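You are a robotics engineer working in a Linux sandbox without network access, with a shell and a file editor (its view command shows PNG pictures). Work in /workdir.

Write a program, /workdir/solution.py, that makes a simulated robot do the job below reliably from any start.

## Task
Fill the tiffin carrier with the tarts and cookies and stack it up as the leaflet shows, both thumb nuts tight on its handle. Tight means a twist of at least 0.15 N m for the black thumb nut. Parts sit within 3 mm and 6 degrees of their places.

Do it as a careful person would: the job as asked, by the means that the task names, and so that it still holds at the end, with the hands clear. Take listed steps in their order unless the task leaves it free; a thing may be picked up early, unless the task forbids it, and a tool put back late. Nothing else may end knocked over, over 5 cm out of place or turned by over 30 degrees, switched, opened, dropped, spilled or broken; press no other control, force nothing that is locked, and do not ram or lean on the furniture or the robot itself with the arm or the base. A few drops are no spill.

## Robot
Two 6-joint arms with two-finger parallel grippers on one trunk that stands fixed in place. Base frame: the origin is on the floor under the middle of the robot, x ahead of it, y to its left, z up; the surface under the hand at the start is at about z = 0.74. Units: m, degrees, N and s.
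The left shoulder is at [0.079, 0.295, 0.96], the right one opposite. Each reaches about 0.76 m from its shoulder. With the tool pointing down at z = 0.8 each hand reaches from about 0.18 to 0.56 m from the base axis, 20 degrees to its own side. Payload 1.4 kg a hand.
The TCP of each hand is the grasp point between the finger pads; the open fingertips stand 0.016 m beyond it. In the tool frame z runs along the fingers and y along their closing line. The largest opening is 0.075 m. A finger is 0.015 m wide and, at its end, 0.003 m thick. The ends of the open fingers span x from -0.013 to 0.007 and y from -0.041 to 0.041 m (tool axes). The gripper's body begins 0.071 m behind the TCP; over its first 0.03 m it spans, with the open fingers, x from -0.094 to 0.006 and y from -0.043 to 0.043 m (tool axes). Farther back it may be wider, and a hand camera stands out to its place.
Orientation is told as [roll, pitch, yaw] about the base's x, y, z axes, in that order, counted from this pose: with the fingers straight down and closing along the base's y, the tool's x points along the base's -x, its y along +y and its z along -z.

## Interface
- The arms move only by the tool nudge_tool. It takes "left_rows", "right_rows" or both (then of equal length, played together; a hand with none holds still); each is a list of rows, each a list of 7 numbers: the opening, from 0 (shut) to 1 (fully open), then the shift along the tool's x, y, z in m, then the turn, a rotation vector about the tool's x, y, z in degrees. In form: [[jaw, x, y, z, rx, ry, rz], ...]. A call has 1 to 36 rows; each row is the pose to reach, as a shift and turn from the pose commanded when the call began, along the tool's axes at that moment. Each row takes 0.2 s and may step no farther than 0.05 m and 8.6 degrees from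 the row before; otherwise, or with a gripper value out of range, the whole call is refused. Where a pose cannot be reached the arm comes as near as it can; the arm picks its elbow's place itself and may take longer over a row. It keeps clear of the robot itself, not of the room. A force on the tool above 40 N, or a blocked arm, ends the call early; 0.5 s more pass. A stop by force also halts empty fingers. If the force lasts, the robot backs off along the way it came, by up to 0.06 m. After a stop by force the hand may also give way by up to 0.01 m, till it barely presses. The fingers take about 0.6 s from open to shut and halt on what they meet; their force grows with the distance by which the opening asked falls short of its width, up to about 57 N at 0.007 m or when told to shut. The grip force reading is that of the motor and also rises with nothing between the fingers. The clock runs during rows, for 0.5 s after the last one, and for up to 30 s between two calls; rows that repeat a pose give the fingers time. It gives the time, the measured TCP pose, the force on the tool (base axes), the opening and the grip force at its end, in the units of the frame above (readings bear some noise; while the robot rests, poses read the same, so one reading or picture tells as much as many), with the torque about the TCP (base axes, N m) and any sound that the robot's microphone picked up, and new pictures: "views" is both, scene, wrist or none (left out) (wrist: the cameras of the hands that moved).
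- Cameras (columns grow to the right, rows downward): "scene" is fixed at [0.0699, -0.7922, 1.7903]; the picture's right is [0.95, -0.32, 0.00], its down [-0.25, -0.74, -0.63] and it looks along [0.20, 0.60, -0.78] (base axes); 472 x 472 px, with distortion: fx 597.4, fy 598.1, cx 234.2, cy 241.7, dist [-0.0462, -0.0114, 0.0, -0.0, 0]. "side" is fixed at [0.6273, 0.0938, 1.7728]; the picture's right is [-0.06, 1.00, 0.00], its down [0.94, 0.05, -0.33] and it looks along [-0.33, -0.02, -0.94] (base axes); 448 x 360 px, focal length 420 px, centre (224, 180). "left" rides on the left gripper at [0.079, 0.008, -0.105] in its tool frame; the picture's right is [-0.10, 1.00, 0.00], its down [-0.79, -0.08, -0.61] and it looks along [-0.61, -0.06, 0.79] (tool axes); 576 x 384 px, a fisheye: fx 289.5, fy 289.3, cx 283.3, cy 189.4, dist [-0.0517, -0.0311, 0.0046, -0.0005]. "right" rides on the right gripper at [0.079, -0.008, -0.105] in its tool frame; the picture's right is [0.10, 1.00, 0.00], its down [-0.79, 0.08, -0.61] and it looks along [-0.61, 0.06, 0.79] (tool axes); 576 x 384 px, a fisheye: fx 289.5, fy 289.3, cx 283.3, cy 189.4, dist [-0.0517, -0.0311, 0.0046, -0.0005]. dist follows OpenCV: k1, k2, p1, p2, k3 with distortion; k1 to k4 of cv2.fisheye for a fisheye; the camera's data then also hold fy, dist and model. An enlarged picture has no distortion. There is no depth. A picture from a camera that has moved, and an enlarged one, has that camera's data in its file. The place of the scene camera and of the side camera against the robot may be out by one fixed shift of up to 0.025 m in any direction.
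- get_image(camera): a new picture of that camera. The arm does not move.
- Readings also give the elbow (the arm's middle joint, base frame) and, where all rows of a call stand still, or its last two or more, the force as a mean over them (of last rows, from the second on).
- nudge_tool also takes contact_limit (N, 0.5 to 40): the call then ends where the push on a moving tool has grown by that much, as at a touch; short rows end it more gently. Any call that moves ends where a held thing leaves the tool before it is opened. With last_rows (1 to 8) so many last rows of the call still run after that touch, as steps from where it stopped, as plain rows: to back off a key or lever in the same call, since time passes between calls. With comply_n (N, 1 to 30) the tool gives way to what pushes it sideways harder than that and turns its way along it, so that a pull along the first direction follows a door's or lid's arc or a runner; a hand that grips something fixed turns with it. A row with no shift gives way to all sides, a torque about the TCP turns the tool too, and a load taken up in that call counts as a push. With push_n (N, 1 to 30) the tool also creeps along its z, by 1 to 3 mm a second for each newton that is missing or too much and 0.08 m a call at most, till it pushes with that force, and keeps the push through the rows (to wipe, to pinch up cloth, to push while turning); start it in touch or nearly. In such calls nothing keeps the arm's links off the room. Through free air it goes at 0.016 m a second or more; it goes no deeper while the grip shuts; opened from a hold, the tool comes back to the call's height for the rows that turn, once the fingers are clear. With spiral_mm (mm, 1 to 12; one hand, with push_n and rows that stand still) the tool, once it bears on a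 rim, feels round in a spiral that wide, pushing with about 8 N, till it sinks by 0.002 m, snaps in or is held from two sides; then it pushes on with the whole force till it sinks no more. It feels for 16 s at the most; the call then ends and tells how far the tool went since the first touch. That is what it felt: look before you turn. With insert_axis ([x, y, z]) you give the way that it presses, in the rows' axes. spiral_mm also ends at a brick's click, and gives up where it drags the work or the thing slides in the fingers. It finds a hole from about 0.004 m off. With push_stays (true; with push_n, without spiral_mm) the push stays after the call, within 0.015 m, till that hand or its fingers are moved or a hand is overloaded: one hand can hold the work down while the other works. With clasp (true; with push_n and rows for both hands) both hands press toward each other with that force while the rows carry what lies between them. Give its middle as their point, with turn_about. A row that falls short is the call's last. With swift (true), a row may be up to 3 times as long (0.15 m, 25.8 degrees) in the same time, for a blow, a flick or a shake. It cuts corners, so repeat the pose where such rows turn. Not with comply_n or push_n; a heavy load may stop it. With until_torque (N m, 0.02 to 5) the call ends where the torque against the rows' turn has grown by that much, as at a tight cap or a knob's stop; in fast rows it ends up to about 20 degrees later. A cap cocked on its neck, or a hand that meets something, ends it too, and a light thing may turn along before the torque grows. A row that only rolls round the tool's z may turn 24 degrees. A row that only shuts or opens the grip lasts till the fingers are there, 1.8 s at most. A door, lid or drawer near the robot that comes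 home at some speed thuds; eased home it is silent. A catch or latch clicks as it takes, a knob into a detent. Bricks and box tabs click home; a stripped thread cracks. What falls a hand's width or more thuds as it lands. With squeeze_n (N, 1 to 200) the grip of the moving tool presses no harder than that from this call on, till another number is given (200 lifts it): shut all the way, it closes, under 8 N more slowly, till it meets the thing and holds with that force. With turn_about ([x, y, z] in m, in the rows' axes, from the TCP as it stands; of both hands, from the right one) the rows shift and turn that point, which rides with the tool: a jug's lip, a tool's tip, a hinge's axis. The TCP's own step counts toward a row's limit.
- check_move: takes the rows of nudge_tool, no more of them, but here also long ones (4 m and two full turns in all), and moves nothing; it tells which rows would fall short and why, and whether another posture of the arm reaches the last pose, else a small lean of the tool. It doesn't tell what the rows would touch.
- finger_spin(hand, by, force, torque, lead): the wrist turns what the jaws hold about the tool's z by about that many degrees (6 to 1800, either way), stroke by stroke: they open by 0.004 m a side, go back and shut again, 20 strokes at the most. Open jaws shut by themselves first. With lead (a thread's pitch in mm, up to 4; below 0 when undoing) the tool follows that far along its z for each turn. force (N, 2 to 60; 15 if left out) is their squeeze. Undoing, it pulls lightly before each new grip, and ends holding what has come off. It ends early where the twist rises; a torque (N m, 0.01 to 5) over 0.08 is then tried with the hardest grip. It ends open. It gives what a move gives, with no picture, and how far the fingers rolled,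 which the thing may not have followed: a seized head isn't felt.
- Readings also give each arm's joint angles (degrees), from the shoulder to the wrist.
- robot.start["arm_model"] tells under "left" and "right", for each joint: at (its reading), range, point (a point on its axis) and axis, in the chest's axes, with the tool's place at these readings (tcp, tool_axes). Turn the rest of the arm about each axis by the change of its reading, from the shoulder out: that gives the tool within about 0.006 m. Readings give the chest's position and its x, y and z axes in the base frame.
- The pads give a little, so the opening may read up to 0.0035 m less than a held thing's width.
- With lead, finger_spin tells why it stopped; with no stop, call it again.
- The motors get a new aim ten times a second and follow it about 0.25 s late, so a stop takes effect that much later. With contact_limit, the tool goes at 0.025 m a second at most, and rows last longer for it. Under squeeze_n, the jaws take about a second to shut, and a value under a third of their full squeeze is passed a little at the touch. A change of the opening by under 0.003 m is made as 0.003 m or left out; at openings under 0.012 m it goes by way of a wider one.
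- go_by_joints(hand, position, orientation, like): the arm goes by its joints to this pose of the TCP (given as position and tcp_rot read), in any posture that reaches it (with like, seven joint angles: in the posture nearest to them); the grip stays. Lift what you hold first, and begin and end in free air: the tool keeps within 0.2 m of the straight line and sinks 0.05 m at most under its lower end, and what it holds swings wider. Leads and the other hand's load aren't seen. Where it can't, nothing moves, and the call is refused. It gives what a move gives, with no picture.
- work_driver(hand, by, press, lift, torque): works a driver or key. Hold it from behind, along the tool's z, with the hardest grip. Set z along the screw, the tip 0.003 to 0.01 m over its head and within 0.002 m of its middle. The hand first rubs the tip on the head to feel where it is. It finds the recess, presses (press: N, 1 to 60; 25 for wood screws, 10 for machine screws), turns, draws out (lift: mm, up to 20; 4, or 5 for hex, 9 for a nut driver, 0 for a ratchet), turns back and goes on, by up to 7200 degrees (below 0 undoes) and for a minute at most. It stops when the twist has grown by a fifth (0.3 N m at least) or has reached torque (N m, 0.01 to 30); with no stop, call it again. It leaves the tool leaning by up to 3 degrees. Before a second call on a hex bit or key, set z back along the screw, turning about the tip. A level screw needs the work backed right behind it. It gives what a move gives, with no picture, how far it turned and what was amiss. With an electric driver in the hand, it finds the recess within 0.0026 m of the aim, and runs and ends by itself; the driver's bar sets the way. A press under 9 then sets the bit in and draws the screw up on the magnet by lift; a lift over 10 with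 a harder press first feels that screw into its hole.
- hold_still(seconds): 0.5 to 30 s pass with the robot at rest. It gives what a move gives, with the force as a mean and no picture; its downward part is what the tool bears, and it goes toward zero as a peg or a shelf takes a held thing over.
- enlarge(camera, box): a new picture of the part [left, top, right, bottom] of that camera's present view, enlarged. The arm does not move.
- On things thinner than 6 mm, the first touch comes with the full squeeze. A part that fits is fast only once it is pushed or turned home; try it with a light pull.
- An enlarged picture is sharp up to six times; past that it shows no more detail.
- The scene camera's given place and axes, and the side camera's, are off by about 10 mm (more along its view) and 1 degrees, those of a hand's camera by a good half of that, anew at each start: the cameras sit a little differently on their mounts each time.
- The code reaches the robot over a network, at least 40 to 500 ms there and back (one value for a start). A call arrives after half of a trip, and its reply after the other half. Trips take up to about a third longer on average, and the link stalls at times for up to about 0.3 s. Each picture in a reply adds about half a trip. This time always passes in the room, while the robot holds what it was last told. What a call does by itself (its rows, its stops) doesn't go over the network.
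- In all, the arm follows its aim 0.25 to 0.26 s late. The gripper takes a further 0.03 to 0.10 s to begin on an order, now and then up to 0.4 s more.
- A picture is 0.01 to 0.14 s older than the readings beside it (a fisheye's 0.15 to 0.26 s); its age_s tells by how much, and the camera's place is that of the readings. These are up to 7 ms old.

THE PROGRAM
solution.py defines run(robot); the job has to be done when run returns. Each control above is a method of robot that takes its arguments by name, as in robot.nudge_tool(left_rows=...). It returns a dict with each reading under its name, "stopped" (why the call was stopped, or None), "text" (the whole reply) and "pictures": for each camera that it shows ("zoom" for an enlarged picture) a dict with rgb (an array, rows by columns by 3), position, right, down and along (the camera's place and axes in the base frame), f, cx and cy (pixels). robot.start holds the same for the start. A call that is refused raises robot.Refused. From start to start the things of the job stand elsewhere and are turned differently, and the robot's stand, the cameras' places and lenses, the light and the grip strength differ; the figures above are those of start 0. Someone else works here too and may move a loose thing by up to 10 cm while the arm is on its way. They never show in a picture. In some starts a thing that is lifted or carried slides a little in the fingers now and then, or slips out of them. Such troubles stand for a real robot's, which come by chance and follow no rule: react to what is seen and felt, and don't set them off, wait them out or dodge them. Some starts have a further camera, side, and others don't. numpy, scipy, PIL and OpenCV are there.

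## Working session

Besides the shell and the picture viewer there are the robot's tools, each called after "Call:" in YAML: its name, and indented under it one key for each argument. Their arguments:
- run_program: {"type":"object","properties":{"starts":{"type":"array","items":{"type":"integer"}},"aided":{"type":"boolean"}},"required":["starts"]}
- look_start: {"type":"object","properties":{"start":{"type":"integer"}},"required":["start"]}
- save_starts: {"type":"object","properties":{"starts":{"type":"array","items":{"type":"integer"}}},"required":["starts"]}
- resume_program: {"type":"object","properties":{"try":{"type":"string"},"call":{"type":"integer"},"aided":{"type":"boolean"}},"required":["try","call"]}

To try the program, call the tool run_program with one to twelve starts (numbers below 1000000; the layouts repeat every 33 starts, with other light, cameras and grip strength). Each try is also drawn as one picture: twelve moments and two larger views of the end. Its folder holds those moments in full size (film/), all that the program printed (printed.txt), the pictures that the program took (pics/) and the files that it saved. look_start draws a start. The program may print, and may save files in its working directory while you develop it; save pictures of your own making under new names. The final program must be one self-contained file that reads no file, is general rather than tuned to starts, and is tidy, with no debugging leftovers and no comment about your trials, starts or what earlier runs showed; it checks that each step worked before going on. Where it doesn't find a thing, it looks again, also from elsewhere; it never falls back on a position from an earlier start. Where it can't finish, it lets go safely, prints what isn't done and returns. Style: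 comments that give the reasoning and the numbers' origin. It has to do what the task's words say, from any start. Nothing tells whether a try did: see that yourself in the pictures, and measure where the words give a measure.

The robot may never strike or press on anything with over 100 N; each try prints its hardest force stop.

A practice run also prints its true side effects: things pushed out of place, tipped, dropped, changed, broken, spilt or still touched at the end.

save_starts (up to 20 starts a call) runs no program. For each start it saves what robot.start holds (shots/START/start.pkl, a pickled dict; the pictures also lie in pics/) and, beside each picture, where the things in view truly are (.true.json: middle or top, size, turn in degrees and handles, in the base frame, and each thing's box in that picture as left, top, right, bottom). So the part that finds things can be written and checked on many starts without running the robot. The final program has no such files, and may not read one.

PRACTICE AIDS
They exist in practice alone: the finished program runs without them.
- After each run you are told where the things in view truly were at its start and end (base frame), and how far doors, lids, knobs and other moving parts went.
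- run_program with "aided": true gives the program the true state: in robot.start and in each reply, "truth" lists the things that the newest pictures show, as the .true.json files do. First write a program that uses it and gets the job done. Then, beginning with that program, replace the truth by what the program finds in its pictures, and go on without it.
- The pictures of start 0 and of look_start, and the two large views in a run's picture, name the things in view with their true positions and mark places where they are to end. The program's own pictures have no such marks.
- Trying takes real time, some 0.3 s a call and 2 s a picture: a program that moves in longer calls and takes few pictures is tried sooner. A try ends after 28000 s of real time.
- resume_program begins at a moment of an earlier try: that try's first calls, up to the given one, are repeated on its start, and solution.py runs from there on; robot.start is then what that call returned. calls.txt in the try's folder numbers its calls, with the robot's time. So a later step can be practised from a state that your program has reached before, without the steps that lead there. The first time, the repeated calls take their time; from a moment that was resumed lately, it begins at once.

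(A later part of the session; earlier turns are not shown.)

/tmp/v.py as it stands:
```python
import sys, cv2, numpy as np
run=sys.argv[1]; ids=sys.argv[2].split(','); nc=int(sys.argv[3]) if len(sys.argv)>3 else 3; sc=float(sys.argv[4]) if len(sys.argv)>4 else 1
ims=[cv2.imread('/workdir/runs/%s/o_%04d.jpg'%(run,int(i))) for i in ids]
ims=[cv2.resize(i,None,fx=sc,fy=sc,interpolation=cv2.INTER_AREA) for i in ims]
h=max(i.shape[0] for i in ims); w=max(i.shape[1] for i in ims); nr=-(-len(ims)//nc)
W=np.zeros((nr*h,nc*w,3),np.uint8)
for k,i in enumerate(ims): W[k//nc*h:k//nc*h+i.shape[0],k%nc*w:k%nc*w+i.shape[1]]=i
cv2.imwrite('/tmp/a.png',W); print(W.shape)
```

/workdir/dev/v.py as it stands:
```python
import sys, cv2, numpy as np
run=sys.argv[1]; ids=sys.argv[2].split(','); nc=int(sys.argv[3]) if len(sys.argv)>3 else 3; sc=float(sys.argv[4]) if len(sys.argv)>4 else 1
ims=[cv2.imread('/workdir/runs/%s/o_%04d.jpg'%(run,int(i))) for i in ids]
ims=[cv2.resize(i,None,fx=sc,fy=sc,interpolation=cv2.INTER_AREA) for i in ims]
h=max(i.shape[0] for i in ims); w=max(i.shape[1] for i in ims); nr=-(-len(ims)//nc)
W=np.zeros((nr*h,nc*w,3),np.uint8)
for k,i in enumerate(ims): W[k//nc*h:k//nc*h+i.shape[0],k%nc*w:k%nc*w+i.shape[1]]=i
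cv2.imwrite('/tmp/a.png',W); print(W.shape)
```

View /tmp/a.png

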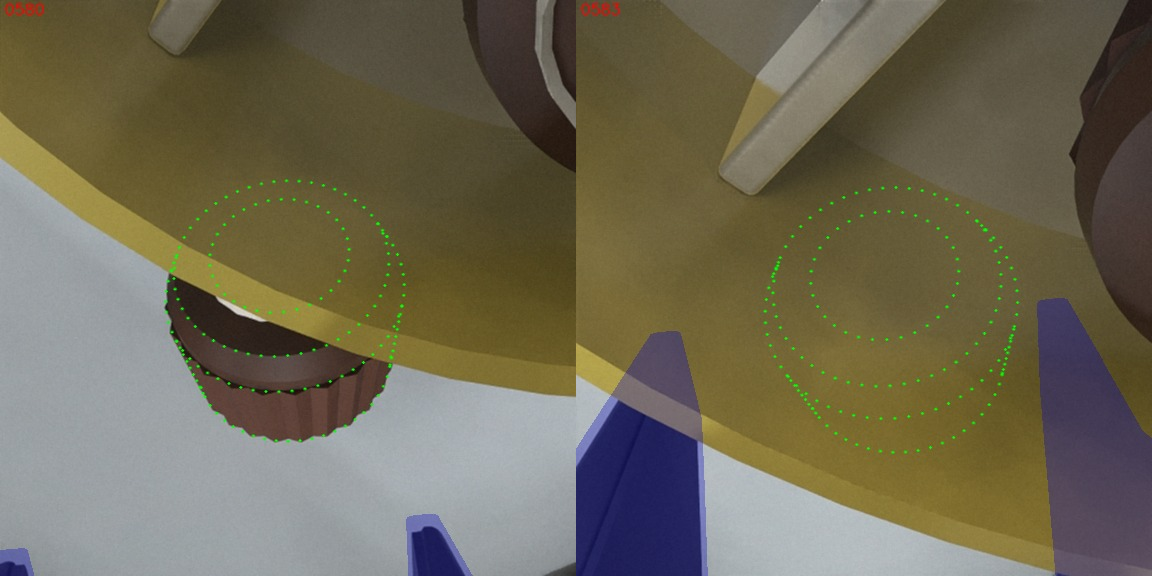

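```bash
cd /workdir; for s in 148 163 152; do echo "== $s"; grep -B7 -A2 "Setback" runs/049_start$s/log.txt | grep -v "in hand" | grep -v '^ *$' | cut -c1-210; done
```

```text
== 148
 264 pick chocolate at 494.0 660.0 740.0 lean 0 left cost 10.3 yaw 72 tilt 20 -> 345.8 107.9 756.8 lean 1 yaw 12 tilt 20
   269 examine chocolate doubt 0.35 -> chocolate lean 81 score -0.05 lead 0.21 d 6.7 10.0 9.3 (0.3s)
   272 examine chocolate doubt 0.35 -> chocolate lean 87 score 0.12 lead 0.12 d 7.2 -19.3 1.2 (0.3s)
 272 pick cashew at 341.2 3.6 748.0 lean 0 left cost 12.1 yaw 0 tilt 0 -> 345.8 107.9 756.8 lean 1 yaw 45 tilt 0
   276 examine cashew doubt 0.12 -> cashew lean 0 score 0.58 lead 0.32 d -3.4 -0.0 1.7 (0.3s)
 276 pick chocolate at 404.2 -53.0 748.0 lean 0 right cost 11.2 yaw 45 tilt 10 -> 345.8 107.9 756.8 lean 1 yaw 75 tilt 11
   283 examine chocolate doubt 0.10 -> chocolate lean 1 score 0.74 lead 0.43 d -3.5 3.1 3.1 (0.5s)
Setback with the four pineapple pastries: no pineapple is to be seen.
===== recover [] 283
 stock 374.0 126.0 -90.0 yellow 268.0 300.0 740.0 0.00; pink 496.0 482.0 740.0 0.00; lid 456.0 300.0 740.0 0.00; handle 336.0 226.0 740.0 0.00; nut 584.0 10.0 740.0 0.02; chocolate 250.0 92.0 740.0 0.01; nut 26
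--
      misses -0.9 3.8 12.8 -1.0 0.9 13.7
   404 fit base 0.47 d 0.8 -0.6 -5.0 0.0 -0.8 -0.4
   404 fit yellow 0.79 d 0.1 0.0 -0.0 0.3 -0.1 -0.0
      misses -0.9 3.0 16.6 -0.9 0.9 17.6
Setback with the yellow tier: the left hand fell short of its goal.
===== recover [] 407
   408 grip 0.0 -> 2.3 F 50.4
== 163
   289 examine pineapple doubt 0.00 -> pineapple lean 1 score 0.67 lead 0.52 d -0.6 -0.2 -1.7 (1.0s)
   289 fit pineapple 0.63 d 0.5 0.3 -0.1 0.0 -0.1 0.0
   filling -21.2 -21.3 11.4 | -21.5 23.7 11.4 | 22.5 -21.3 12.4 | 22.7 22.4 12.5  off: 
===== stack ['yellow'] 289
 289 pick yellow at 301.1 154.1 740.0 lean 0 right cost 1.0 yaw 87 tilt 10 -> 436.5 5.0 782.8 lean 1 yaw 1 tilt 10
   295 examine yellow lean 34 score 0.26 lead 0.05 d 11.7 16.3 21.6 -2.6 37.4 89.0
   302 examine yellow lean 19 score 0.12 lead 0.05 d 22.1 -17.8 5.2 2.8 20.7 81.8
Setback with the yellow tier: the yellow is not at its place.
===== recover [] 302
 stock 440.0 8.0 90.0 yellow 386.0 184.0 740.0 0.00; pink 492.0 302.0 740.0 0.00; lid 512.0 152.0 740.0 0.00; handle 340.0 -12.0 740.0 0.00; nut 244.0 266.0 740.0 0.00; chocolate 290.0 -358.0 740.0 0.06; chocol
--
   377 fit base 0.46 d 3.4 -3.1 -7.5 -0.2 0.1 -1.3
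   377 fit yellow 0.80 d -0.2 -0.0 0.1 -0.2 0.1 -0.1
      misses 3.7 4.4 13.6 3.8 1.5 15.0
Setback with the yellow tier: the left hand fell short of its goal.
===== recover [] 378
   379 grip 0.0 -> 2.3 F 52.8
== 152
   80 fit base 0.72 d -0.4 0.4 3.4 0.0 0.4 0.4
   80 fit base 0.67 d -0.1 0.0 -0.0 -0.0 0.1 -0.2
   80 fit green 0.77 d 0.1 0.0 0.0 -0.3 -0.0 0.1
===== put_in ['pineapple'] 80
 80 pick pineapple at 541.4 -33.0 740.0 lean 0 right cost 9.4 yaw 42 tilt 20 -> 409.6 113.4 754.7 lean 0 yaw 144 tilt 20
   85 examine pineapple doubt 0.02 -> chocolate lean 84 score -0.24 lead 0.01 d -2.3 13.5 1.7 (0.4s)
   90 examine pineapple doubt 0.02 -> chocolate lean 156 score -0.22 lead 0.00 d -14.0 -13.2 5.5 (0.4s)
Setback with the four pineapple pastries: the pineapple is not at its place.
===== recover [] 90
 stock 432.8 91.9 87.5 yellow 288.0 254.0 740.0 0.00; pink 500.0 410.0 740.0 0.00; lid 486.0 262.0 740.0 0.00; handle 306.0 94.0 740.0 0.00; chocolate 590.0 80.0 740.0 0.03; nut 248.0 102.0 740.0 0.01; nut 214.
--
 313 pick yellow at 288.0 254.0 740.0 lean 0 left cost 1.3 yaw -100 tilt 0 -> 431.1 90.9 780.9 lean 0 yaw -3 tilt -0
   318 examine yellow lean 0 score 0.81 lead 0.21 d 0.8 0.9 1.2 -0.2 0.4 0.6
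 318 pick yellow at 288.8 254.9 741.2 lean 0 left cost 1.2 yaw -99 tilt 10 -> 431.1 90.9 780.9 lean 0 yaw -3 tilt 10
   323 fit yellow 0.81 d -0.1 0.0 -0.4 -0.2 0.3 -0.1
   326 fit yellow 0.81 d -0.1 -0.4 0.3 -0.2 0.3 -0.1
   329 grip 0.0 -> 2.4 F 57.9
  [330 nudge_tool] stopped in row 8 (left hand): the held thing left the tool; the commanded pose is now the measured one
Setback with the yellow tier: the yellow slipped in the fingers.
===== recover [] 330
   331 grip 0.0 -> 0.0 F 44.5
```

```bash
cd /workdir; awk '/===== stack \[.yellow/{f=1} f&&/Setback/{exit} f' runs/049_start148/log.txt | grep -v "in hand" | grep -v '^ *$' | cut -c1-150; awk '$1>=385 && $1<=407' runs/049_start148/calls.log | cut -c1-150 | head -30
```

```text
===== stack ['yellow'] 371
 371 pick yellow at 268.0 300.0 740.0 lean 0 left cost 1.4 yaw 85 tilt 10 -> 371.6 128.2 779.9 lean 0 yaw -0 tilt 10
   376 examine yellow lean 0 score 0.76 lead 0.27 d 0.2 2.5 1.7 0.2 0.1 1.0
 376 pick yellow at 268.2 302.5 741.7 lean 0 left cost 1.1 yaw 86 tilt 10 -> 371.6 128.2 779.9 lean 0 yaw -0 tilt 10
   379 fit yellow 0.76 d -0.3 -0.4 -0.1 0.2 0.1 -0.1
   382 fit yellow 0.73 d -0.1 -0.2 -0.2 0.3 0.1 -0.1
   384 grip 0.0 -> 2.3 F 49.4
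   387 fit yellow 0.72 d 0.9 -0.3 -0.1 0.2 -0.1 -0.1
   391 fit base 0.44 d 7.8 -0.1 -4.1 -0.1 -0.1 2.1
   391 fit yellow 0.78 d -0.3 0.1 0.1 0.0 0.3 -0.1
   396 fit base 0.43 d 0.2 0.4 0.5 0.3 -0.2 0.0
   396 fit yellow 0.78 d -0.2 -0.1 0.1 -0.2 0.2 -0.1
      misses -0.1 0.9 3.1 -0.1 1.0 4.5
   399 fit base 0.49 d 1.9 -2.1 -6.1 -0.2 -0.7 -3.3
   399 fit yellow 0.79 d -0.0 -0.1 0.0 -0.3 0.0 0.0
      misses -0.8 -4.2 9.7 -1.0 3.4 9.8
   402 fit base 0.46 d -0.4 -0.7 -4.0 0.0 -0.6 1.7
   402 fit yellow 0.78 d 0.1 0.0 -0.0 0.0 -0.1 0.2
      misses -0.9 3.8 12.8 -1.0 0.9 13.7
   404 fit base 0.47 d 0.8 -0.6 -5.0 0.0 -0.8 -0.4
   404 fit yellow 0.79 d 0.1 0.0 -0.0 0.3 -0.1 -0.0
      misses -0.9 3.0 16.6 -0.9 0.9 17.6
385 left rows 8 pos [0.2663, 0.2825, 0.8071] rot [-0.6, -8.8, 84.8] F [-0.1, -0.5, -2.8] w 2.3 gf 49.6 
388 left rows 6 pos [0.2652, 0.2832, 0.9116] rot [-0.4, -8.8, 84.9] F [0.7, 0.1, -3.5] w 2.3 gf 50.0 
389 left rows 15 pos [0.3563, 0.1281, 0.9178] rot [-1.4, -9.6, -1.5] F [-2.8, 1.4, -2.1] w 2.3 gf 50.1 
390 left rows 11 pos [0.3564, 0.1271, 0.9028] rot [-1.5, -9.8, -1.9] F [-0.9, 0.8, -1.5] w 2.3 gf 49.7 
392 left rows 11 pos [0.3615, 0.1269, 0.8987] rot [-1.7, -10.3, 0.6] F [-3.4, 3.0, -2.5] w 2.3 gf 49.8 
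393 left rows 16 pos [0.3638, 0.1267, 0.8696] rot [-1.7, -10.6, 0.7] F [1.3, 0.2, -0.3] w 2.3 gf 50.0 
394 left rows 10 pos [0.3635, 0.1267, 0.8694] rot [-1.7, -10.6, 0.7] F [-0.5, 0.2, 0.3] w 2.3 gf 50.0 
395 left rows 10 pos [0.3636, 0.127, 0.8691] rot [-1.6, -10.5, 0.7] F [0.5, 0.2, 1.9] w 2.3 gf 50.2 
397 left rows 10 pos [0.3633, 0.1263, 0.8689] rot [-1.0, -11.0, 0.6] F [-1.1, 0.3, -0.2] w 2.3 gf 49.6 
398 left rows 10 pos [0.3633, 0.1266, 0.8688] rot [-1.2, -10.7, 0.6] F [-1.2, 0.1, 0.5] w 2.3 gf 50.1 
400 left rows 11 pos [0.3661, 0.1268, 0.8685] rot [-1.4, -12.1, -2.3] F [-1.1, -0.1, 3.4] w 2.3 gf 49.9 
401 left rows 10 pos [0.3658, 0.1263, 0.8681] rot [-1.2, -12.0, -2.4] F [-0.2, 1.3, 6.0] w 2.3 gf 50.0 
403 left rows 6 pos [0.3657, 0.1259, 0.8669] rot [-1.5, -12.7, -2.4] F [-0.7, 1.2, 18.6] w 2.3 gf 50.0 
405 left rows 4 pos [0.3654, 0.1259, 0.8683] rot [-1.5, -12.7, -2.4] F [-3.3, 2.6, 6.0] w 2.3 gf 50.0 
406 left rows 14 pos [0.3656, 0.1252, 0.8672] rot [-0.8, -11.8, -2.2] F [-0.8, 1.8, 15.2] w 2.3 gf 50.1 
407 left rows 11 pos [0.3656, 0.1249, 0.8662] rot [-1.1, -12.5, -2.0] F [-2.8, 2.3, 21.6] w 2.3 gf 50.5 
```

```bash
cd /workdir; awk '/===== stack \[.yellow/{f++} f==2&&/Setback/{exit} f==2' runs/049_start163/log.txt | grep -v "in hand" | grep -v '^ *$' | cut -c1-150; awk '$1>=368 && $1<=378' runs/049_start163/calls.log | cut -c1-150 | head -30
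```

```text
===== stack ['yellow'] 351
 351 pick yellow at 386.0 184.0 740.0 lean 0 left cost 1.2 yaw -85 tilt 10 -> 436.7 4.5 783.0 lean 1 yaw 1 tilt 10
   356 examine yellow lean 1 score 0.80 lead 0.26 d 0.1 -4.6 2.2 -0.5 -0.2 -3.2
 356 pick yellow at 386.1 179.4 742.2 lean 1 left cost 1.0 yaw -88 tilt 10 -> 436.7 4.5 783.0 lean 1 yaw 1 tilt 10
   359 fit yellow 0.78 d -0.1 0.4 0.1 -0.4 -0.2 0.1
   362 fit yellow 0.74 d -0.2 -0.5 0.1 -0.5 -0.3 0.0
   364 grip 0.0 -> 2.3 F 52.8
   367 fit yellow 0.75 d 0.6 0.7 -0.6 -0.3 -0.0 0.1
   372 fit base 0.47 d 4.8 4.8 -6.9 -0.5 0.1 -0.1
   372 fit yellow 0.79 d -0.2 0.0 -0.1 0.1 0.2 0.0
   377 fit base 0.46 d 3.4 -3.1 -7.5 -0.2 0.1 -1.3
   377 fit yellow 0.80 d -0.2 -0.0 0.1 -0.2 0.1 -0.1
      misses 3.7 4.4 13.6 3.8 1.5 15.0
368 left rows 7 pos [0.3802, 0.2012, 0.9262] rot [1.2, -10.2, -84.8] F [-0.5, -0.2, -2.7] w 2.3 gf 53.2 
369 left rows 16 pos [0.4194, 0.0034, 0.9381] rot [-2.2, -11.6, 4.1] F [0.8, 0.2, -1.1] w 2.3 gf 52.9 
370 left rows 13 pos [0.4184, 0.0027, 0.9059] rot [-2.1, -11.6, 4.5] F [3.2, -2.0, -0.4] w 2.3 gf 52.6 
373 left rows 10 pos [0.4247, 0.0057, 0.8989] rot [-1.6, -11.6, 4.2] F [-0.7, -0.3, -2.1] w 2.3 gf 53.0 
374 left rows 16 pos [0.4244, 0.0045, 0.8721] rot [-1.7, -12.0, 4.2] F [2.5, -2.0, 1.5] w 2.3 gf 52.9 
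375 left rows 10 pos [0.4247, 0.005, 0.8716] rot [-1.6, -12.0, 4.2] F [-2.9, 2.4, 0.8] w 2.3 gf 52.8 
376 left rows 10 pos [0.4249, 0.0052, 0.8715] rot [-1.7, -12.0, 4.2] F [-1.2, 1.3, 2.8] w 2.3 gf 52.7 
378 left rows 11 pos [0.4277, 0.0024, 0.8708] rot [-1.5, -12.3, 3.1] F [-2.3, 1.3, 4.9] w 2.3 gf 52.4 
```

```bash
cd /workdir; python dev/v.py 049_start148 391,404 2 1.0; cp /tmp/a.png /tmp/b.png; python dev/v.py 049_start163 372,377 2 1.0; python -c "
import cv2,numpy as np
cv2.imwrite('/tmp/a.png',np.vstack([cv2.imread('/tmp/b.png'),cv2.imread('/tmp/a.png')]))"
```

```text
(576, 1152, 3)
(576, 1152, 3)
```

View /tmp/a.png

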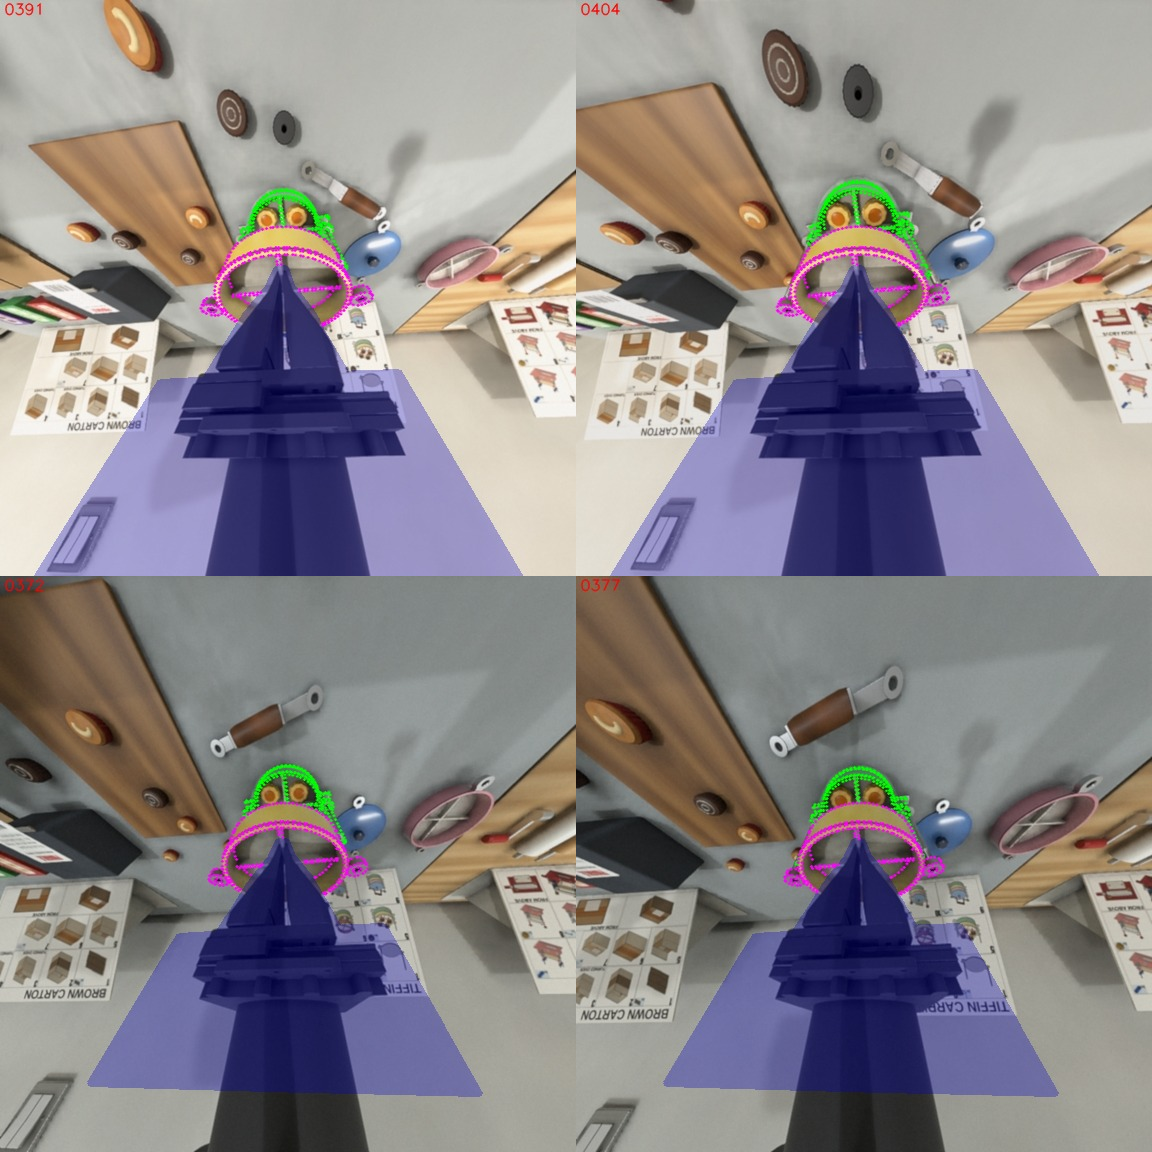

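```bash
cd /workdir; cat src/f_find.py
```

```text
# ---------------------------------------------------------------------------------------------
# Finding the parts. Nearly all of them are upright drums, so each picture is laid on a grid over
# the table and searched for their outlines: the far half of the top rim and the near half of the foot.
# ---------------------------------------------------------------------------------------------
CELL = 2 * MM
GRID_X, GRID_Y = np.arange(0.10, 0.86, CELL), np.arange(-0.56, 0.66, CELL)  # a little more than the hands reach
GROUND = grid(GRID_X, GRID_Y).reshape(len(GRID_X), len(GRID_Y), 2)
# Radius, and the heights of the foot and of the rim (mm). A pastry may stand on the table or on the board.
DRUMS = {"tier": [(55, 30, 30)], "disc": [(56, 2, 6)], "small": [(14, 2, 14), (14, 10, 22), (11.6, 6, 16)],
         "eye": [(9, 2, 6)]}


def ground(height):
    return np.dstack([GROUND, np.full(GROUND.shape[:2], TABLE + height)])


def cell_of(points):
    cells = np.round((np.asarray(points)[..., :2] - GROUND[0, 0]) / CELL).astype(int)
    return tuple(np.moveaxis(np.clip(cells, 0, np.array(GROUND.shape[:2]) - 1), -1, 0))


def sees_well(view, points):
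    """Shown, and from no more than 55 degrees off the vertical."""
    return view.shows(points) & (unit(view.eye - points)[..., 2] > 0.57)


# Log colour as redness, blueness (both against green) and brightness.
TINT = np.array([[1, 0, 1 / 3], [-1, -1, 1 / 3], [0, 1, 1 / 3]], np.float32)

# The parts' tints against the table, as measured in the hands' pictures.
TINTS = {"green": (-0.21, -0.18, -0.3), "yellow": (0.11, -0.39, -0.2), "pink": (0.28, 0.04, -0.1), "lid": (-0.28, 0.33, -0.1),
         "pineapple": (0.28, -0.66, -0.3), "chocolate": (0.18, -0.09, -0.7), "cashew": (0.33, -0.42, -0.3), "nut": (0.01, 0.01, -0.9)}
TIERS, PASTRIES = ("green", "yellow", "pink"), ("pineapple", "chocolate", "cashew")


def find_table_tint(arm, views):
    """Colours are judged against the bare table, which fills most of the middle of the room's picture."""
    points = ground(0)[::5, ::5].reshape(-1, 3)
    points = points[(abs(points[:, :2] - [0.5, 0.05]) < [0.2, 0.3]).all(1)]
    tints = np.concatenate([v.sample(v.log, v.project(points))[sees_well(v, points)] for v in views if v.arm is arm]) @ TINT
    usual = norm(tints[:, :2] - np.median(tints[:, :2], 0)) < 0.1
    arm.table_tint = np.median(tints[usual], 0)


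def tint_at(view, points):
    return view.sample(view.log, view.project(points)) @ TINT - view.arm.table_tint


def tint_of(views, points):
    """The middling tint of these points in the views that show them, or None."""
    tints = np.concatenate([tint_at(v, points)[sees_well(v, points)] for v in views])
    return np.median(tints, 0) if len(tints) >= len(points) / 3 else None


def ring(xy, radius, height, count=24):
    a = np.arange(count) * 2 * np.pi / count
    return np.c_[xy[0] + radius * np.cos(a), xy[1] + radius * np.sin(a), np.full(count, TABLE + height)]


def ground_edges(view, height):
    """For 8 directions across an edge, how clearly each cell lies on one at this height; and where that is seen."""
    points = ground(height)
    pixels, seen = view.project(points), sees_well(view, points)
    per_x, per_y = (d[seen] for d in np.gradient(pixels, axis=(0, 1)))
    column, row = np.round(pixels[seen]).astype(int).T
    maps, edges = view.edge_map(1.0), np.zeros((8, *seen.shape), np.uint8)
    for k in range(8):
        tangent = per_y * math.cos(k * np.pi / 8) - per_x * math.sin(k * np.pi / 8)
        edges[k][seen] = maps[np.round(np.arctan2(tangent[:, 0], -tangent[:, 1]) * 8 / np.pi).astype(int) % 8, row, column]
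    return edges, seen


def drum_scores(view, families):
    """For each family of drums and each cell: how much of such an outline shows there, and how much could."""
    levels = {z: ground_edges(view, z * MM) for z in {z for drums in families.values() for drum in drums for z in drum[1:]}}
    scores = {}
    for family, drums in families.items():
        found = []
        for radius, foot, rim in drums:
            count = 16 if radius < 20 else 48
            total, seen = np.zeros((2, *GROUND.shape[:2]), np.uint16)
            for a in np.arange(count) * 2 * np.pi / count:
                out = np.array([math.cos(a), math.sin(a)])
                far, k = (GRID_X[:, None] - view.eye[0]) * out[0] > (view.eye[1] - GRID_Y) * out[1], round(a * 8 / np.pi) % 8
                slide = tuple(np.round(-out * radius * MM / CELL).astype(int))
                total += np.where(far, np.roll(levels[rim][0][k], slide, (0, 1)), np.roll(levels[foot][0][k], slide, (0, 1)))
                seen += np.roll(levels[rim][1], slide, (0, 1))
            found.append(total / np.float32(255 * count))
        scores[family] = np.max(found, 0), seen / np.float32(count)
    return scores


def joint_scores(views, families):
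    sums = dict.fromkeys(families, 0)
    for view in views:
        for family, (total, seen) in drum_scores(view, families).items():
            sums[family] += np.array([total * seen, seen ** 2])
    return {family: shown / (showable + 0.2) for family, (shown, showable) in sums.items()}


def peaks(score, apart, least):
    """The places and heights of a map's summits, the highest first."""
    score, found = score.copy(), []
    while score.max() > least and len(found) < 60:
        i, j = np.unravel_index(score.argmax(), score.shape)
        found.append((GROUND[i, j], score[i, j]))
        cv2.circle(score, (int(j), int(i)), round(apart / CELL), 0, -1)
    return found


def coloured_parts(views, scores, least):
    """Where the tiers and the lid are: for each, the best outline of its size that has its hue all round."""
    found = {}
    for family, names, radius, height in (("tier", TIERS, 54.5, 22), ("disc", ["lid"], 42, 4)):
        for xy, _ in peaks(scores[family], 60 * MM, least):
            points = ring(xy, radius * MM, height * MM)
            tints = np.concatenate([tint_at(v, points)[sees_well(v, points), :2] for v in views])
            for name in names:
                alike = (unit(tints) @ unit(np.array(TINTS[name][:2])) > 0.95) & (norm(tints) > 0.1)
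                if alike.sum() > 0.5 * max(len(tints), len(points)):
                    found.setdefault(name, xy)
    return found


# How far the joints' readings (degrees) and the tool's place are off as a rule; the wrist is the worst.
ERROR_SPREAD = np.array([1.0, 1.0, 1.0, 3.5, 2.5, 2.5, 4 * MM, 4 * MM, 4 * MM])


def camera_motion(view):
    """How the camera moves (six numbers) with each of its arm's nine errors, these in units of their spread."""
    arm, errors, columns = view.arm, view.arm.errors, []
    for change in np.diag(ERROR_SPREAD) / 100:
        arm.set_errors(errors + change)
        columns.append(gap(view.T, arm.pose_at(view.angles) @ arm.mount) * 100)
    arm.set_errors(errors)
    return np.array(columns).T


def set_errors(arms, views, errors):
    for arm, own in zip(arms, errors.reshape(-1, 9)):
        arm.set_errors(own * ERROR_SPREAD)
    for view in views:
        view.T = view.arm.pose_at(view.angles) @ view.arm.mount


def landmarks(view):
    """Rows of pixel, height and kind for the drums that this one view shows beyond doubt."""
    scores = {family: total / np.maximum(seen, 0.85) for family, (total, seen) in drum_scores(view, DRUMS).items()}
    rows = []
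    for name, xy in coloured_parts([view], scores, 0.42).items():
        rows.append((*xy, TABLE + (4 if name == "lid" else 30) * MM, 1 + list(TINTS).index(name)))
        scores["small"][norm(GROUND - xy) < 85 * MM] = 0
    rows += [(*xy, TABLE + 11 * MM, 0) for xy, _ in peaks(scores["small"], 24 * MM, 0.6)]
    rows = np.array(rows).reshape(-1, 4)
    return np.c_[view.project(rows[:, :3]), rows[:, 2:]]


def align_views(arms, views):
    """Find the arms' errors as those with which all views put the landmarks in the same places."""
    for arm in arms:
        find_table_tint(arm, views)
    marks = [landmarks(view) for view in views]
    owner = np.concatenate([np.full(len(m), k) for k, m in enumerate(marks)])
    kind = np.concatenate(marks)[:, 3]
    pairs = (owner[:, None] != owner) & (kind[:, None] == kind)
    side = np.array([arms.index(views[k].arm) for k in owner])

    def places():
        points, motions = [], []
        for view, m in zip(views, marks):
            P, way, motion = view.on_level(m[:, :2], m[:, 2:3]), view.rays(m[:, :2]), camera_motion(view).T
            d = motion[:, :3] + np.cross(np.radians(motion[:, 3:]), (P - view.eye)[:, None])
            d = d[..., :2] - d[..., 2:] * (way[:, :2] / way[:, 2:])[:, None]  # back along the ray to its level
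            points.append(P[:, :2])
            motions.append(np.kron(np.eye(2)[arms.index(view.arm)], d.transpose(0, 2, 1)))
        return np.concatenate(points), np.concatenate(motions)

    def anneal(P, J, base, errors, allowed, widths):
        """Near landmarks are taken for the same one, ever more strictly, and drawn together."""
        for width in widths:
            now = P + J @ (errors - base)
            near = np.exp(-0.5 * (norm(now[:, None] - now) / width) ** 2) * allowed
            i, j = np.nonzero(near > 0.02)
            weight = np.sqrt(near[i, j] / (near.sum(1)[i] + 1))[:, None] / (0.5 * width + MM)
            A, b = ((J[i] - J[j]) * weight[..., None]).reshape(-1, 18), ((now[j] - now[i]) * weight).ravel()
            errors = errors + np.linalg.solve(A.T @ A + np.eye(18), A.T @ b - errors)
        return near.sum() - errors @ errors / 2, errors

    errors, (P, J) = np.zeros(18), places()
    for k in range(2):
        starts = [errors + np.kron(np.eye(2)[k], [0, 0, 0, a, b, 0, 0, 0, 0]) for a in span(1.5, 0.75) for b in span(1.5, 1.5)]
        own = pairs & (side[:, None] == k) & (side == k)
        errors[9 * k:9 * k + 9] = max((anneal(P, J, 0, e, own, np.geomspace(18, 5, 10) * MM) for e in starts),
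                                      key=lambda found: found[0])[1][9 * k:9 * k + 9]
    for widths in (np.geomspace(14, 5, 10), np.full(5, 4.0)):
        set_errors(arms, views, errors)
        errors = anneal(*places(), errors, errors, pairs, widths * MM)[1]
    set_errors(arms, views, errors)


def adjust(arms, views, things):
    """Refine the arms' errors and the things' places together, on all the edges in all the views."""
    rest = 18 + 6 * len(things)
    outlines = [(n, k, outline) for n, thing in enumerate(things) for view, outline in thing.outlines(good_views(thing, views))
                for k in [views.index(view)]]
    # Tall parts stand level on the table. A pastry may be on the board or lean on it. Each view has a little play of its own.
    loose = [[50 * MM, 50 * MM, *((5 * MM, 5, 5) if t.kind == "pastry" else (0.1 * MM, 0.05, 0.05)), 20] for t in things]
    spread = np.r_[np.ones(18), np.ravel(loose), np.tile([0.7 * MM] * 3 + [0.15] * 3, len(views))]
    x = np.zeros(len(spread))
    x[:18] = np.concatenate([arm.errors / ERROR_SPREAD for arm in arms])
    first = [thing.T for thing in things]
    for reach in (4, 4, 3, 3, 2.5, 2, 2, 1.5):
        H, g = np.diag(1 / spread ** 2), -x / spread ** 2
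        motions = [camera_motion(view) for view in views]
        for n, k, outline in outlines:
            thing, view = things[n], views[k]
            A, b, _ = edge_equations(view, thing.T, outline, pos(thing.T), reach * MM)
            lever = np.cross(np.eye(3), pos(thing.T) - view.eye).T * math.radians(1)
            own = -np.c_[A[:, :3], A[:, 3:] + A[:, :3] @ lever]  # the camera's move is the thing's, reversed
            A = np.c_[own @ motions[k], A, own]
            columns = np.r_[9 * arms.index(view.arm) + np.arange(9), 18 + 6 * n + np.arange(6), rest + 6 * k + np.arange(6)]
            H[np.ix_(columns, columns)] += A.T @ A / 4
            g[columns] += A.T @ b / 4
        x += np.linalg.solve(H, g)
        set_errors(arms, views, x[:18])
        for view, d in zip(views, x[rest:].reshape(-1, 6)):
            view.T = nudged(view.T, d)
        for thing, T, d in zip(things, first, x[18:rest].reshape(-1, 6)):
            thing.T = nudged(T, d)


def good_views(thing, views, most=14):
    corners = thing.corners()
    shown = [(sees_well(v, corners).mean() / norm(v.eye - thing.middle), v) for v in views if sees_well(v, corners).mean() > 0.4]
    return [v for _, v in sorted(shown, key=lambda s: -s[0])[:most]]


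def standing(name, kind, xy, views, yaws=range(0, 180, 15), shape=None, reach=4 * MM, posture=np.eye(4)):
    """The part that stands on the table near xy, turned the way that suits its edges best, and its score."""
    steps = grid(span(reach, 2 * MM), span(reach, 2 * MM), [0], [0], [0], span(7.5, 2.5))
    best = Thing(name, kind, flat([*xy, TABLE]), shape), 0.0
    for yaw in yaws:
        thing = Thing(name, kind, flat([*xy, TABLE], yaw) @ posture, shape)
        for d, score in search(thing.T, thing.outlines(good_views(thing, views, 4)), pos(thing.T), steps, 1.2 * MM, keep=1):
            if score > best[1]:
                best = thing.at(nudged(thing.T, d)), score
    return best


def share(views, height, test):
    """For each cell, the share of the views in which its tint at this height passes the test."""
    points = ground(height)
    seen = np.array([sees_well(v, points) for v in views])
    return (np.array([test(tint_at(v, points)) for v in views]) & seen).sum(0) / np.maximum(seen.sum(0), 1).astype(np.float32)


def disc(radius):
    return cv2.getStructuringElement(cv2.MORPH_ELLIPSE, (2 * round(radius / CELL) + 1,) * 2)


def is_grey(tint):
    """The bare table, in light or shade, and steel."""
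    return (norm(tint[..., :2]) < 0.09) & (tint[..., 2] > -0.55)


def is_wood(tint):
    return (tint[..., 0] > 0.12) & (tint[..., 1] < -0.6 * tint[..., 0]) & (tint[..., 1] > -2 * tint[..., 0])


def brown_spots(views, height):
    """For each cell, how much it is like a small patch of brown at this height; wide stretches of wood drop out."""
    brown = share(views, height, lambda tint: tint[..., 0] > 0.1)
    return cv2.blur(cv2.morphologyEx(brown, cv2.MORPH_TOPHAT, disc(20 * MM)), (5, 5))


def find_handles(views, eye_scores, free):
    """The handle has two eyes 132 mm apart and, between them and 50 mm up, a grip of brown wood."""
    eye_scores = cv2.dilate(eye_scores, disc(CELL))
    yaws = np.arange(0, 180, 3)
    slides = np.round(np.c_[np.cos(np.radians(yaws)), np.sin(np.radians(yaws))] * ROD_X / CELL).astype(int)
    best, yaw_at = np.zeros((2, *free.shape))
    for yaw, d in zip(yaws, slides):
        both = np.roll(eye_scores, d, (0, 1)) * np.roll(eye_scores, -d, (0, 1))
        best, yaw_at = np.maximum(best, both), np.where(both > best, yaw, yaw_at)
    return [standing("handle", "handle", xy, views, [yaw_at[cell_of(xy)]])
            for xy, _ in peaks(np.sqrt(best) * brown_spots(views, 50 * MM) * free, 20 * MM, 0.1)[:12]]


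def find_fallen_handles(views, free):
    """On its side, the handle has its grip 9 mm over the table."""
    lying = shift(z=9 * MM) @ turn(x=90) @ shift(z=-49.5 * MM)
    return [standing("handle", "handle", xy, views, range(0, 360, 15), reach=10 * MM, posture=lying)
            for xy, _ in peaks(cv2.blur(brown_spots(views, 9 * MM), (19, 19)) * free, 40 * MM, 0.2)[:8]]


def top_tint(views, xy):
    return tint_of(views, np.r_[ring(xy, 9 * MM, 14 * MM), ring(xy, 4 * MM, 14 * MM, 8)])


def footprint(things, grow):
    mask = np.zeros(GROUND.shape[:2], np.uint8)
    for thing in things:
        cv2.fillConvexPoly(mask, cv2.convexHull(np.stack(cell_of(thing.balls())[::-1], -1).astype(np.int32)), 1)
    return cv2.dilate(mask, disc(grow)) > 0


def find_things(views, wanted, known=(), fall=None):
    """The parts that these aligned views show on the table: the wanted large ones, and all small ones.

    fall is the place over which the handle slipped out of a hand, if it did.
    """
    scores = joint_scores(views, DRUMS)
    for family in scores:
        scores[family][footprint(known, 3 * MM)] = 0
    things = [standing(name, "lid" if name == "lid" else "tier", xy, views)[0]
              for name, xy in coloured_parts(views, scores, 0.3).items() if name in wanted]
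    # The true base and handle score about 0.48, their best look-alikes about 0.3.
    if "base" in wanted:
        steel = cv2.blur(share(views, BASE_HEIGHT, is_grey), (30, 30)) > 0.8
        places = peaks(scores["disc"] * steel * ~footprint(things, 0), 50 * MM, 0.2)[:6]
        things += best_of([standing("base", "base", xy, views) for xy, _ in places], 0.36)
    if "handle" in wanted:
        free = ~footprint([*things, *known], 0)
        handles = find_handles(views, scores["eye"], free)
        if fall is not None and not best_of(handles, 0.42):
            handles += find_fallen_handles(views, free & (norm(GROUND - fall) < 0.15))
        things += best_of(handles, 0.36)
    # A small part stands by itself on the table or the board, unlike a print on a carton or a label.
    floor = share(views, 0, lambda tint: is_grey(tint) | is_wood(tint))
    solid = np.concatenate([t.balls() for t in (*things, *known)] + [np.zeros((1, 4))])
    reached = np.min([norm(GROUND - view.arm.kin.waist[:2]) for view in views], 0) < 0.76
    for xy, score in peaks(scores["small"] * reached, 22 * MM, 0.48):
        tint = top_tint(views, xy)
        around = ring(xy, 26 * MM, 0)
        around = around[around[:, 0] >= min(BEAM_FACE + 0.02, xy[0])]  # the table ends about under the beam
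        alone = floor[cell_of(around)].mean() > 0.5 and (norm(solid[:, :2] - xy) - solid[:, 3]).min() > 8 * MM
        if tint is not None and alone and not is_grey(tint):
            misfit, name = min((norm((tint - TINTS[n]) * [1, 1, 0.25]), n) for n in (*PASTRIES, "nut"))
            things.append(Thing(name, "nut" if name == "nut" else "pastry", flat([*xy, TABLE + (0 if name == "nut" else 3 * MM)])))
            things[-1].doubt = misfit + max(0.65 - score, 0)
    return things


def find_again(carrier, top, views):
    """The carrier, stacked up to top, at its last place or as far from it as a person would move it."""
    near = norm(GROUND - pos(carrier.T)[:2]) < 0.15
    score = joint_scores(views, {"carrier": [(56, 2, round(top / MM))]})["carrier"] * near
    places = [pos(carrier.T)[:2]] + [xy for xy, _ in peaks(score, 30 * MM, 0.2)[:3]]
    return best_of([standing("base", "base", xy, views, shape=carrier.shape) for xy in places], 0.3)


def best_of(scored, least):
    return [thing for thing, score in sorted(scored, key=lambda s: -s[1])[:1] if score > least]


def columns(mask, height, ball):
    """Balls over the top and the sides of a prism with this footprint."""
    step = round(1.5 * ball / CELL)
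    inner = cv2.erode(mask.astype(np.uint8), disc(ball))
    side = GROUND[(inner > cv2.erode(inner, disc(CELL)))][::2]
    rows = [np.c_[xy, np.full((len(xy), 2), [TABLE + z, ball])]
            for xy, z in [(GROUND[::step, ::step][inner[::step, ::step] > 0], height - ball)]
            + [(side, z) for z in np.arange(height - ball, 0, -1.5 * ball)]]
    return np.concatenate(rows)


def find_clutter(views, things):
    """Balls that fill the board and whatever else stands about, and the cells where the table is bare."""
    own = footprint(things, 12 * MM)
    wood = cv2.morphologyEx((share(views, BOARD_HEIGHT, is_wood) > 0.5).astype(np.uint8), cv2.MORPH_OPEN, disc(25 * MM))
    pieces, labels = cv2.connectedComponents(wood)
    board = np.zeros_like(wood)
    for label in range(1, pieces):
        cells = np.argwhere(labels == label)
        if norm(GROUND[tuple(cells.T)].mean(0) - np.mean([pos(t.T)[:2] for t in things if t.kind == "pastry"], 0)) < 0.2:
            cv2.fillConvexPoly(board, cv2.boxPoints(cv2.minAreaRect(cells[:, ::-1].astype(np.float32))).round().astype(np.int32), 1)
    open_table = ~footprint(things, 30 * MM) & (GROUND[..., 0] > 0.27)  # nearer, the views may show the robot's dark stand

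    def dark(tint):
        mask = (tint[..., 2] < -0.55) & (tint[..., 0] < 0.03) & open_table
        return cv2.morphologyEx(mask.astype(np.uint8), cv2.MORPH_CLOSE, disc(45 * MM)) > 0

    # The only tall thing among the parts is the dark printer. Its edges, where they are found, bound it better than its colour.
    tall = cv2.morphologyEx(((share(views, 40 * MM, dark) > 0.7) & ~own).astype(np.uint8), cv2.MORPH_OPEN, disc(25 * MM)) > 0
    dim = share(views, 60 * MM, lambda tint: (tint[..., 2] < -0.3) & (tint[..., 0] < 0.05)) * (GROUND[..., 0] > 0.27)
    places = [xy for xy, _ in peaks(cv2.blur(dim, (55, 55)), 0.07, 0.2)[:4]]
    printer = best_of([standing("printer", "printer", xy, views, [0], reach=40 * MM) for xy in places], 0.42)
    if printer:
        tall = tall & ~footprint(printer, 40 * MM) | footprint(printer, 2 * MM)
    else:
        tall = (cv2.dilate(tall.astype(np.uint8), disc(40 * MM)) > 0) & ~own
    # Between the parts' own places there is surely table, and neither its edge nor the leaflet.
    between = np.zeros_like(wood)
    cv2.fillConvexPoly(between, cv2.convexHull(np.argwhere(own)[:, ::-1].astype(np.int32)), 1)
    bare = (between > 0) & (board == 0) & (cv2.dilate(tall.astype(np.uint8), disc(20 * MM)) == 0)
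    return np.r_[columns(board, BOARD_HEIGHT, 4 * MM), columns(tall, 72 * MM, 6 * MM)], board > 0, bare


def resting(thing, floor):
    """The thing, let down or raised till it touches this floor."""
    balls = thing.balls()
    return thing.at(raised(thing.T, floor - (balls[:, 2] - balls[:, 3]).min()))


# Bands round a small part (their radii and heights, and the surface's normal there, outward and upward)
# and each kind's hue on them: its underside, its wall, the rim of its top and the middle of its top.
BANDS = (np.arange(2, 10.1, 2), 0, 0, -1), (13.9, np.arange(2, 12.1, 2), 1, -0.14), (11, 19, 0.4, 1), (1.5, 20.3, 0, 1)
HUES = {"pineapple": ((0.15, -0.9), (0.15, -0.9), (0.24, -0.64), (0.55, -0.81)), "chocolate": ((0.27, -0.11),) * 4,
        "cashew": ((0.85, -0.03), (0.85, -0.03), (0.36, -0.49), (0.36, -0.49)), "nut": ((0.0, 0.0),) * 4}
OUTWARD = np.array([turn(z=yaw)[:3, 0] for yaw in np.arange(32) * 360 / 32])


def band_points(thing, view, radii, heights, outward, upward):
    """A band's points (along it by across it), and which of them face the camera."""
    points = (np.reshape(radii, (-1, 1)) * OUTWARD[:, None] + np.reshape(heights, (-1, 1)) * UP) * MM
    points = apply(thing.T, points * thing.shape.high / SHAPES["pastry"].high)
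    normals = unit(outward * OUTWARD + upward * UP) @ thing.T[:3, :3].T
    return points, view.shows(points) & (dot(normals[:, None], unit(view.eye - points)) > 0.3)


def icing_misfit(thing, view):
    """A chocolate tart is one brown all over, but for a thin white ring of 9.5 mm radius on its top."""
    def on_white_line(points):
        steps = 1.5 * MM * OUTWARD[::4] @ view.T[:3, :3].T
        around = tint_at(view, points[..., None, :] + steps)[..., 2]
        return tint_at(view, points)[..., 2] - np.maximum(around[..., :4], around[..., 4:]).min(-1) > 0.3

    points, facing = band_points(thing, view, np.arange(7, 12, 0.5), 19.8, 0.2, 1)
    missing = (facing.all(1) & ~on_white_line(points).any(1)).sum() / max(facing.all(1).sum(), 12)
    bare = np.concatenate([points[facing] for points, facing in (band_points(thing, view, *band) for band in BANDS[:2])])
    return min(missing + (on_white_line(bare).sum() / 10 if len(bare) else 0), 1)


def likeness(thing, view):
    """How unlike its best name the thing's colours are (0 is a match, 0.5 another colour), and that name."""
    misfits = {name: [] for name in HUES if (name == "nut") == (thing.kind == "nut")}
    for k, band in enumerate(BANDS):
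        points, facing = band_points(thing, view, *band)
        if facing.mean() > 0.1:
            hues = tint_at(view, points[facing])[:, :2]
            hue = np.median(hues, 0)
            mottle = 2 * norm(hues - hue).mean() if k == 0 else 0  # unlike any top, an underside is plain
            for name in misfits:
                misfits[name].append(norm(hue - HUES[name][k]) / (norm(HUES[name][k]) + 0.3) + mottle)
    misfit, name = min((np.mean(found or 1.0), name) for name, found in misfits.items())
    return misfit + (0.4 * icing_misfit(thing, view) if name == "chocolate" else 0), name


# How a small part may lie: its tilts, each with the number of ways round to try, and how far off them it may be.
POSTURES = {"pastry": (((0, 1), (26, 8), (82, 16), (155, 6), (180, 1)), 8), "nut": (((0, 1), (90, 16), (180, 1)), 1.5)}


def examine(thing, view, others=()):
    """How a small part near thing's place lies: upright, leaning, on its side or upside down.

    Gives the part as seen, a score (0.6 for a true part, under 0.3 for anything else) and its lead over any other way up.
    """
    tries, middle = [], thing.middle
    steps = steps_around(view, middle, 15 * MM, 5 * MM, 1.25 * MM)
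    postures, play = POSTURES[thing.kind]
    for tilt, ways in postures:
        for yaw in np.arange(ways) * 360 / ways:
            guess = thing.at(flat(middle, yaw) @ turn(y=tilt) @ shift(*-thing.shape.middle))
            for d, score in search(guess.T, guess.outlines([view], others), middle, steps, 0.7 * MM, keep=1):
                guess = guess.at(nudged(guess.T, d))
                tries.append((score + (tilt in (0, 180)) - 0.3 * likeness(guess, view)[0], guess))
    fits = []
    for _, guess in sorted(tries, key=lambda t: -t[0])[:9]:
        guess.T, support = fit(guess, [view], [4 * MM] * 3 + [play, play, 8], others)
        misfit, guess.name = likeness(guess, view)
        sunk = resting(guess, TABLE - 4 * MM).T[2, 3] - guess.T[2, 3]  # deeper than the arm's errors explain
        fits.append((support - 0.6 * misfit - 0.03 * max(sunk / MM, 0), guess))
    score, best = max(fits, key=lambda f: f[0], default=(0.0, thing))
    return best, score, score - max([s for s, other in fits if other.T[:3, 2] @ best.T[:3, 2] < 0.8], default=0.0)


def examine_large(thing, view, others=()):
    """The same for a large part, which may have fallen with one side onto something.

    But for its eyes a tier looks the same after a quarter turn; the lead is that over this turn.
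    """
    coarse = steps_around(view, thing.middle, 14 * MM, 15 * MM, 2 * MM, 10, 5)
    fine = grid(*[span(2 * MM, 2 * MM)] * 2, span(3 * MM, 3 * MM), span(4, 2), span(4, 2), span(2.5, 2.5))

    def fitted(guess):
        for _ in range(2):
            guess.T, support = fit(guess, [view], [6 * MM] * 3 + [4] * 3, others, fine, MM)
        return support, guess

    tries = []
    for tilt, ways in ((0, 1), (7, 6), (14, 10), (22, 12)):
        for axis in (turn(z=yaw)[:3, 0] for yaw in np.arange(ways) * 360 / ways):
            guess = resting(thing.at(nudged(thing.T, np.r_[0, 0, 0, axis * tilt])), TABLE)
            for d, score in search(guess.T, guess.outlines([view], others), guess.middle, coarse, 1.5 * MM, keep=1):
                tries.append((score + (tilt == 0), guess.at(moved(guess.T, guess.middle, d))))
    score, best = max((fitted(guess) for _, guess in sorted(tries, key=lambda t: -t[0])[:5]), key=lambda f: f[0], default=(0.0, thing))
    rival = fitted(best.at(best.T @ turn(z=90))) if thing.kind == "tier" else (0.0, best)
    return (best if score > rival[0] else rival[1]), max(score, rival[0]), 3 * abs(score - rival[0])
```

```bash
cd /workdir; for f in runs/0{39,4[3-9]}_start*/log.txt; do awk -v F=$f '/ pick /{p=$1} /grip 0.0 ->/{g=$1} /left the tool/{match($0,/row [0-9]+/); row=substr($0,RSTART,RLENGTH); sub(/\[/,"",$1); n=$1} /Setback.*(slipped|no longer)/{print F, "calls after grip", n-g, row, $0; row=""}' $f; done 2>/dev/null | sed 's#runs/##; s#/log.txt##; s/Setback with.*: //' | head -40
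```

```text
039_start33 calls after grip 1 row 8 the yellow slipped in the fingers.
039_start41 calls after grip 219 row 8 the pineapple slipped in the fingers.
039_start41 calls after grip 538 row 4 the pineapple slipped in the fingers.
043_start69 calls after grip 1 row 8 the pineapple slipped in the fingers.
043_start83 calls after grip 5 row 12 the pineapple slipped in the fingers.
043_start98 calls after grip 5 row 10 the cashew slipped in the fingers.
047_start110 calls after grip 4 row 7 the pink slipped in the fingers.
047_start110 calls after grip 1 row 1 the cashew slipped in the fingers.
047_start111 calls after grip 1 row 8 the pineapple slipped in the fingers.
047_start116 calls after grip -65 row 3 the pineapple is no longer in the hand.
047_start116 calls after grip -187  the pineapple is no longer in the hand.
047_start122 calls after grip 1 row 7 the lid slipped in the fingers.
047_start122 calls after grip 1 row 8 the lid slipped in the fingers.
047_start125 calls after grip 1 row 6 the pink slipped in the fingers.
047_start125 calls after grip 1 row 7 the handle slipped in the fingers.
047_start126 calls after grip 3 row 5 the chocolate slipped in the fingers.
047_start131 calls after grip 1 row 8 the pineapple slipped in the fingers.
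049_start141 calls after grip 9 row 8 the pineapple slipped in the fingers.
049_start152 calls after grip 1 row 8 the yellow slipped in the fingers.
049_start156 calls after grip 1 row 7 the chocolate slipped in the fingers.
049_start156 calls after grip 1 row 8 the cashew slipped in the fingers.
```

```bash
cd /workdir; for x in 20 21 22 23; do echo "--- x$x"; grep -n -E "rng\.|mode|RES" dev/x$x.py | cut -c1-260 | head -14; done; ls runs | grep -E "^04[0-2]" | tr '\n' ' '
```

```text
--- x20
2:    global RESUME
5:    RESUME = '/workdir/runs/032_start1/ck_0030.pkl'
34:            log('RES', target, sq, ramp, t.name, ' '.join(out))
--- x21
36:                log('RES', v, '%.1fs' % dt, ' '.join(out))
--- x22
35:                log('RES', v, ' '.join(out))
--- x23
40:                log('RES tier', res, 'off', f1((J.carrier.T[:3, :3] @ off) @ arm.T[:3, :3] * 1000), 'out %.1f' % (off @ unit(pos(home) * [1, 1, 0]) * 1000), 'err', f1(err * 1000), yt(arm.T))
41:                w = arm.width; a = rng.uniform(0, 6.28); new = J.carrier.T[:3, :3] @ (np.array([math.cos(a), math.sin(a), 0]) * rng.uniform(2, 4.2) * MM - off * [1, 1, 0])
43:                P2 = shift(*rng.normal(0, 1.0, 3) * MM) @ t.T @ g.T
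59:                c = ('roll', 'high', 'xoff', 'yoff')[n // 2 % 4]; s = rng.choice([-1, 1]); P = t.T @ g.T
62:                log('RES', c, close(arm, (n + n // 16) % 2), t.name); n += 1
040_start1 040_start13 040_start15 040_start16 040_start18 040_start21 040_start25 040_start29 040_start3 040_start9 041_start13 041_start15 041_start16 041_start29 041_start9 042_start13 042_start15 042_start16 042_start18 042_start9 
```

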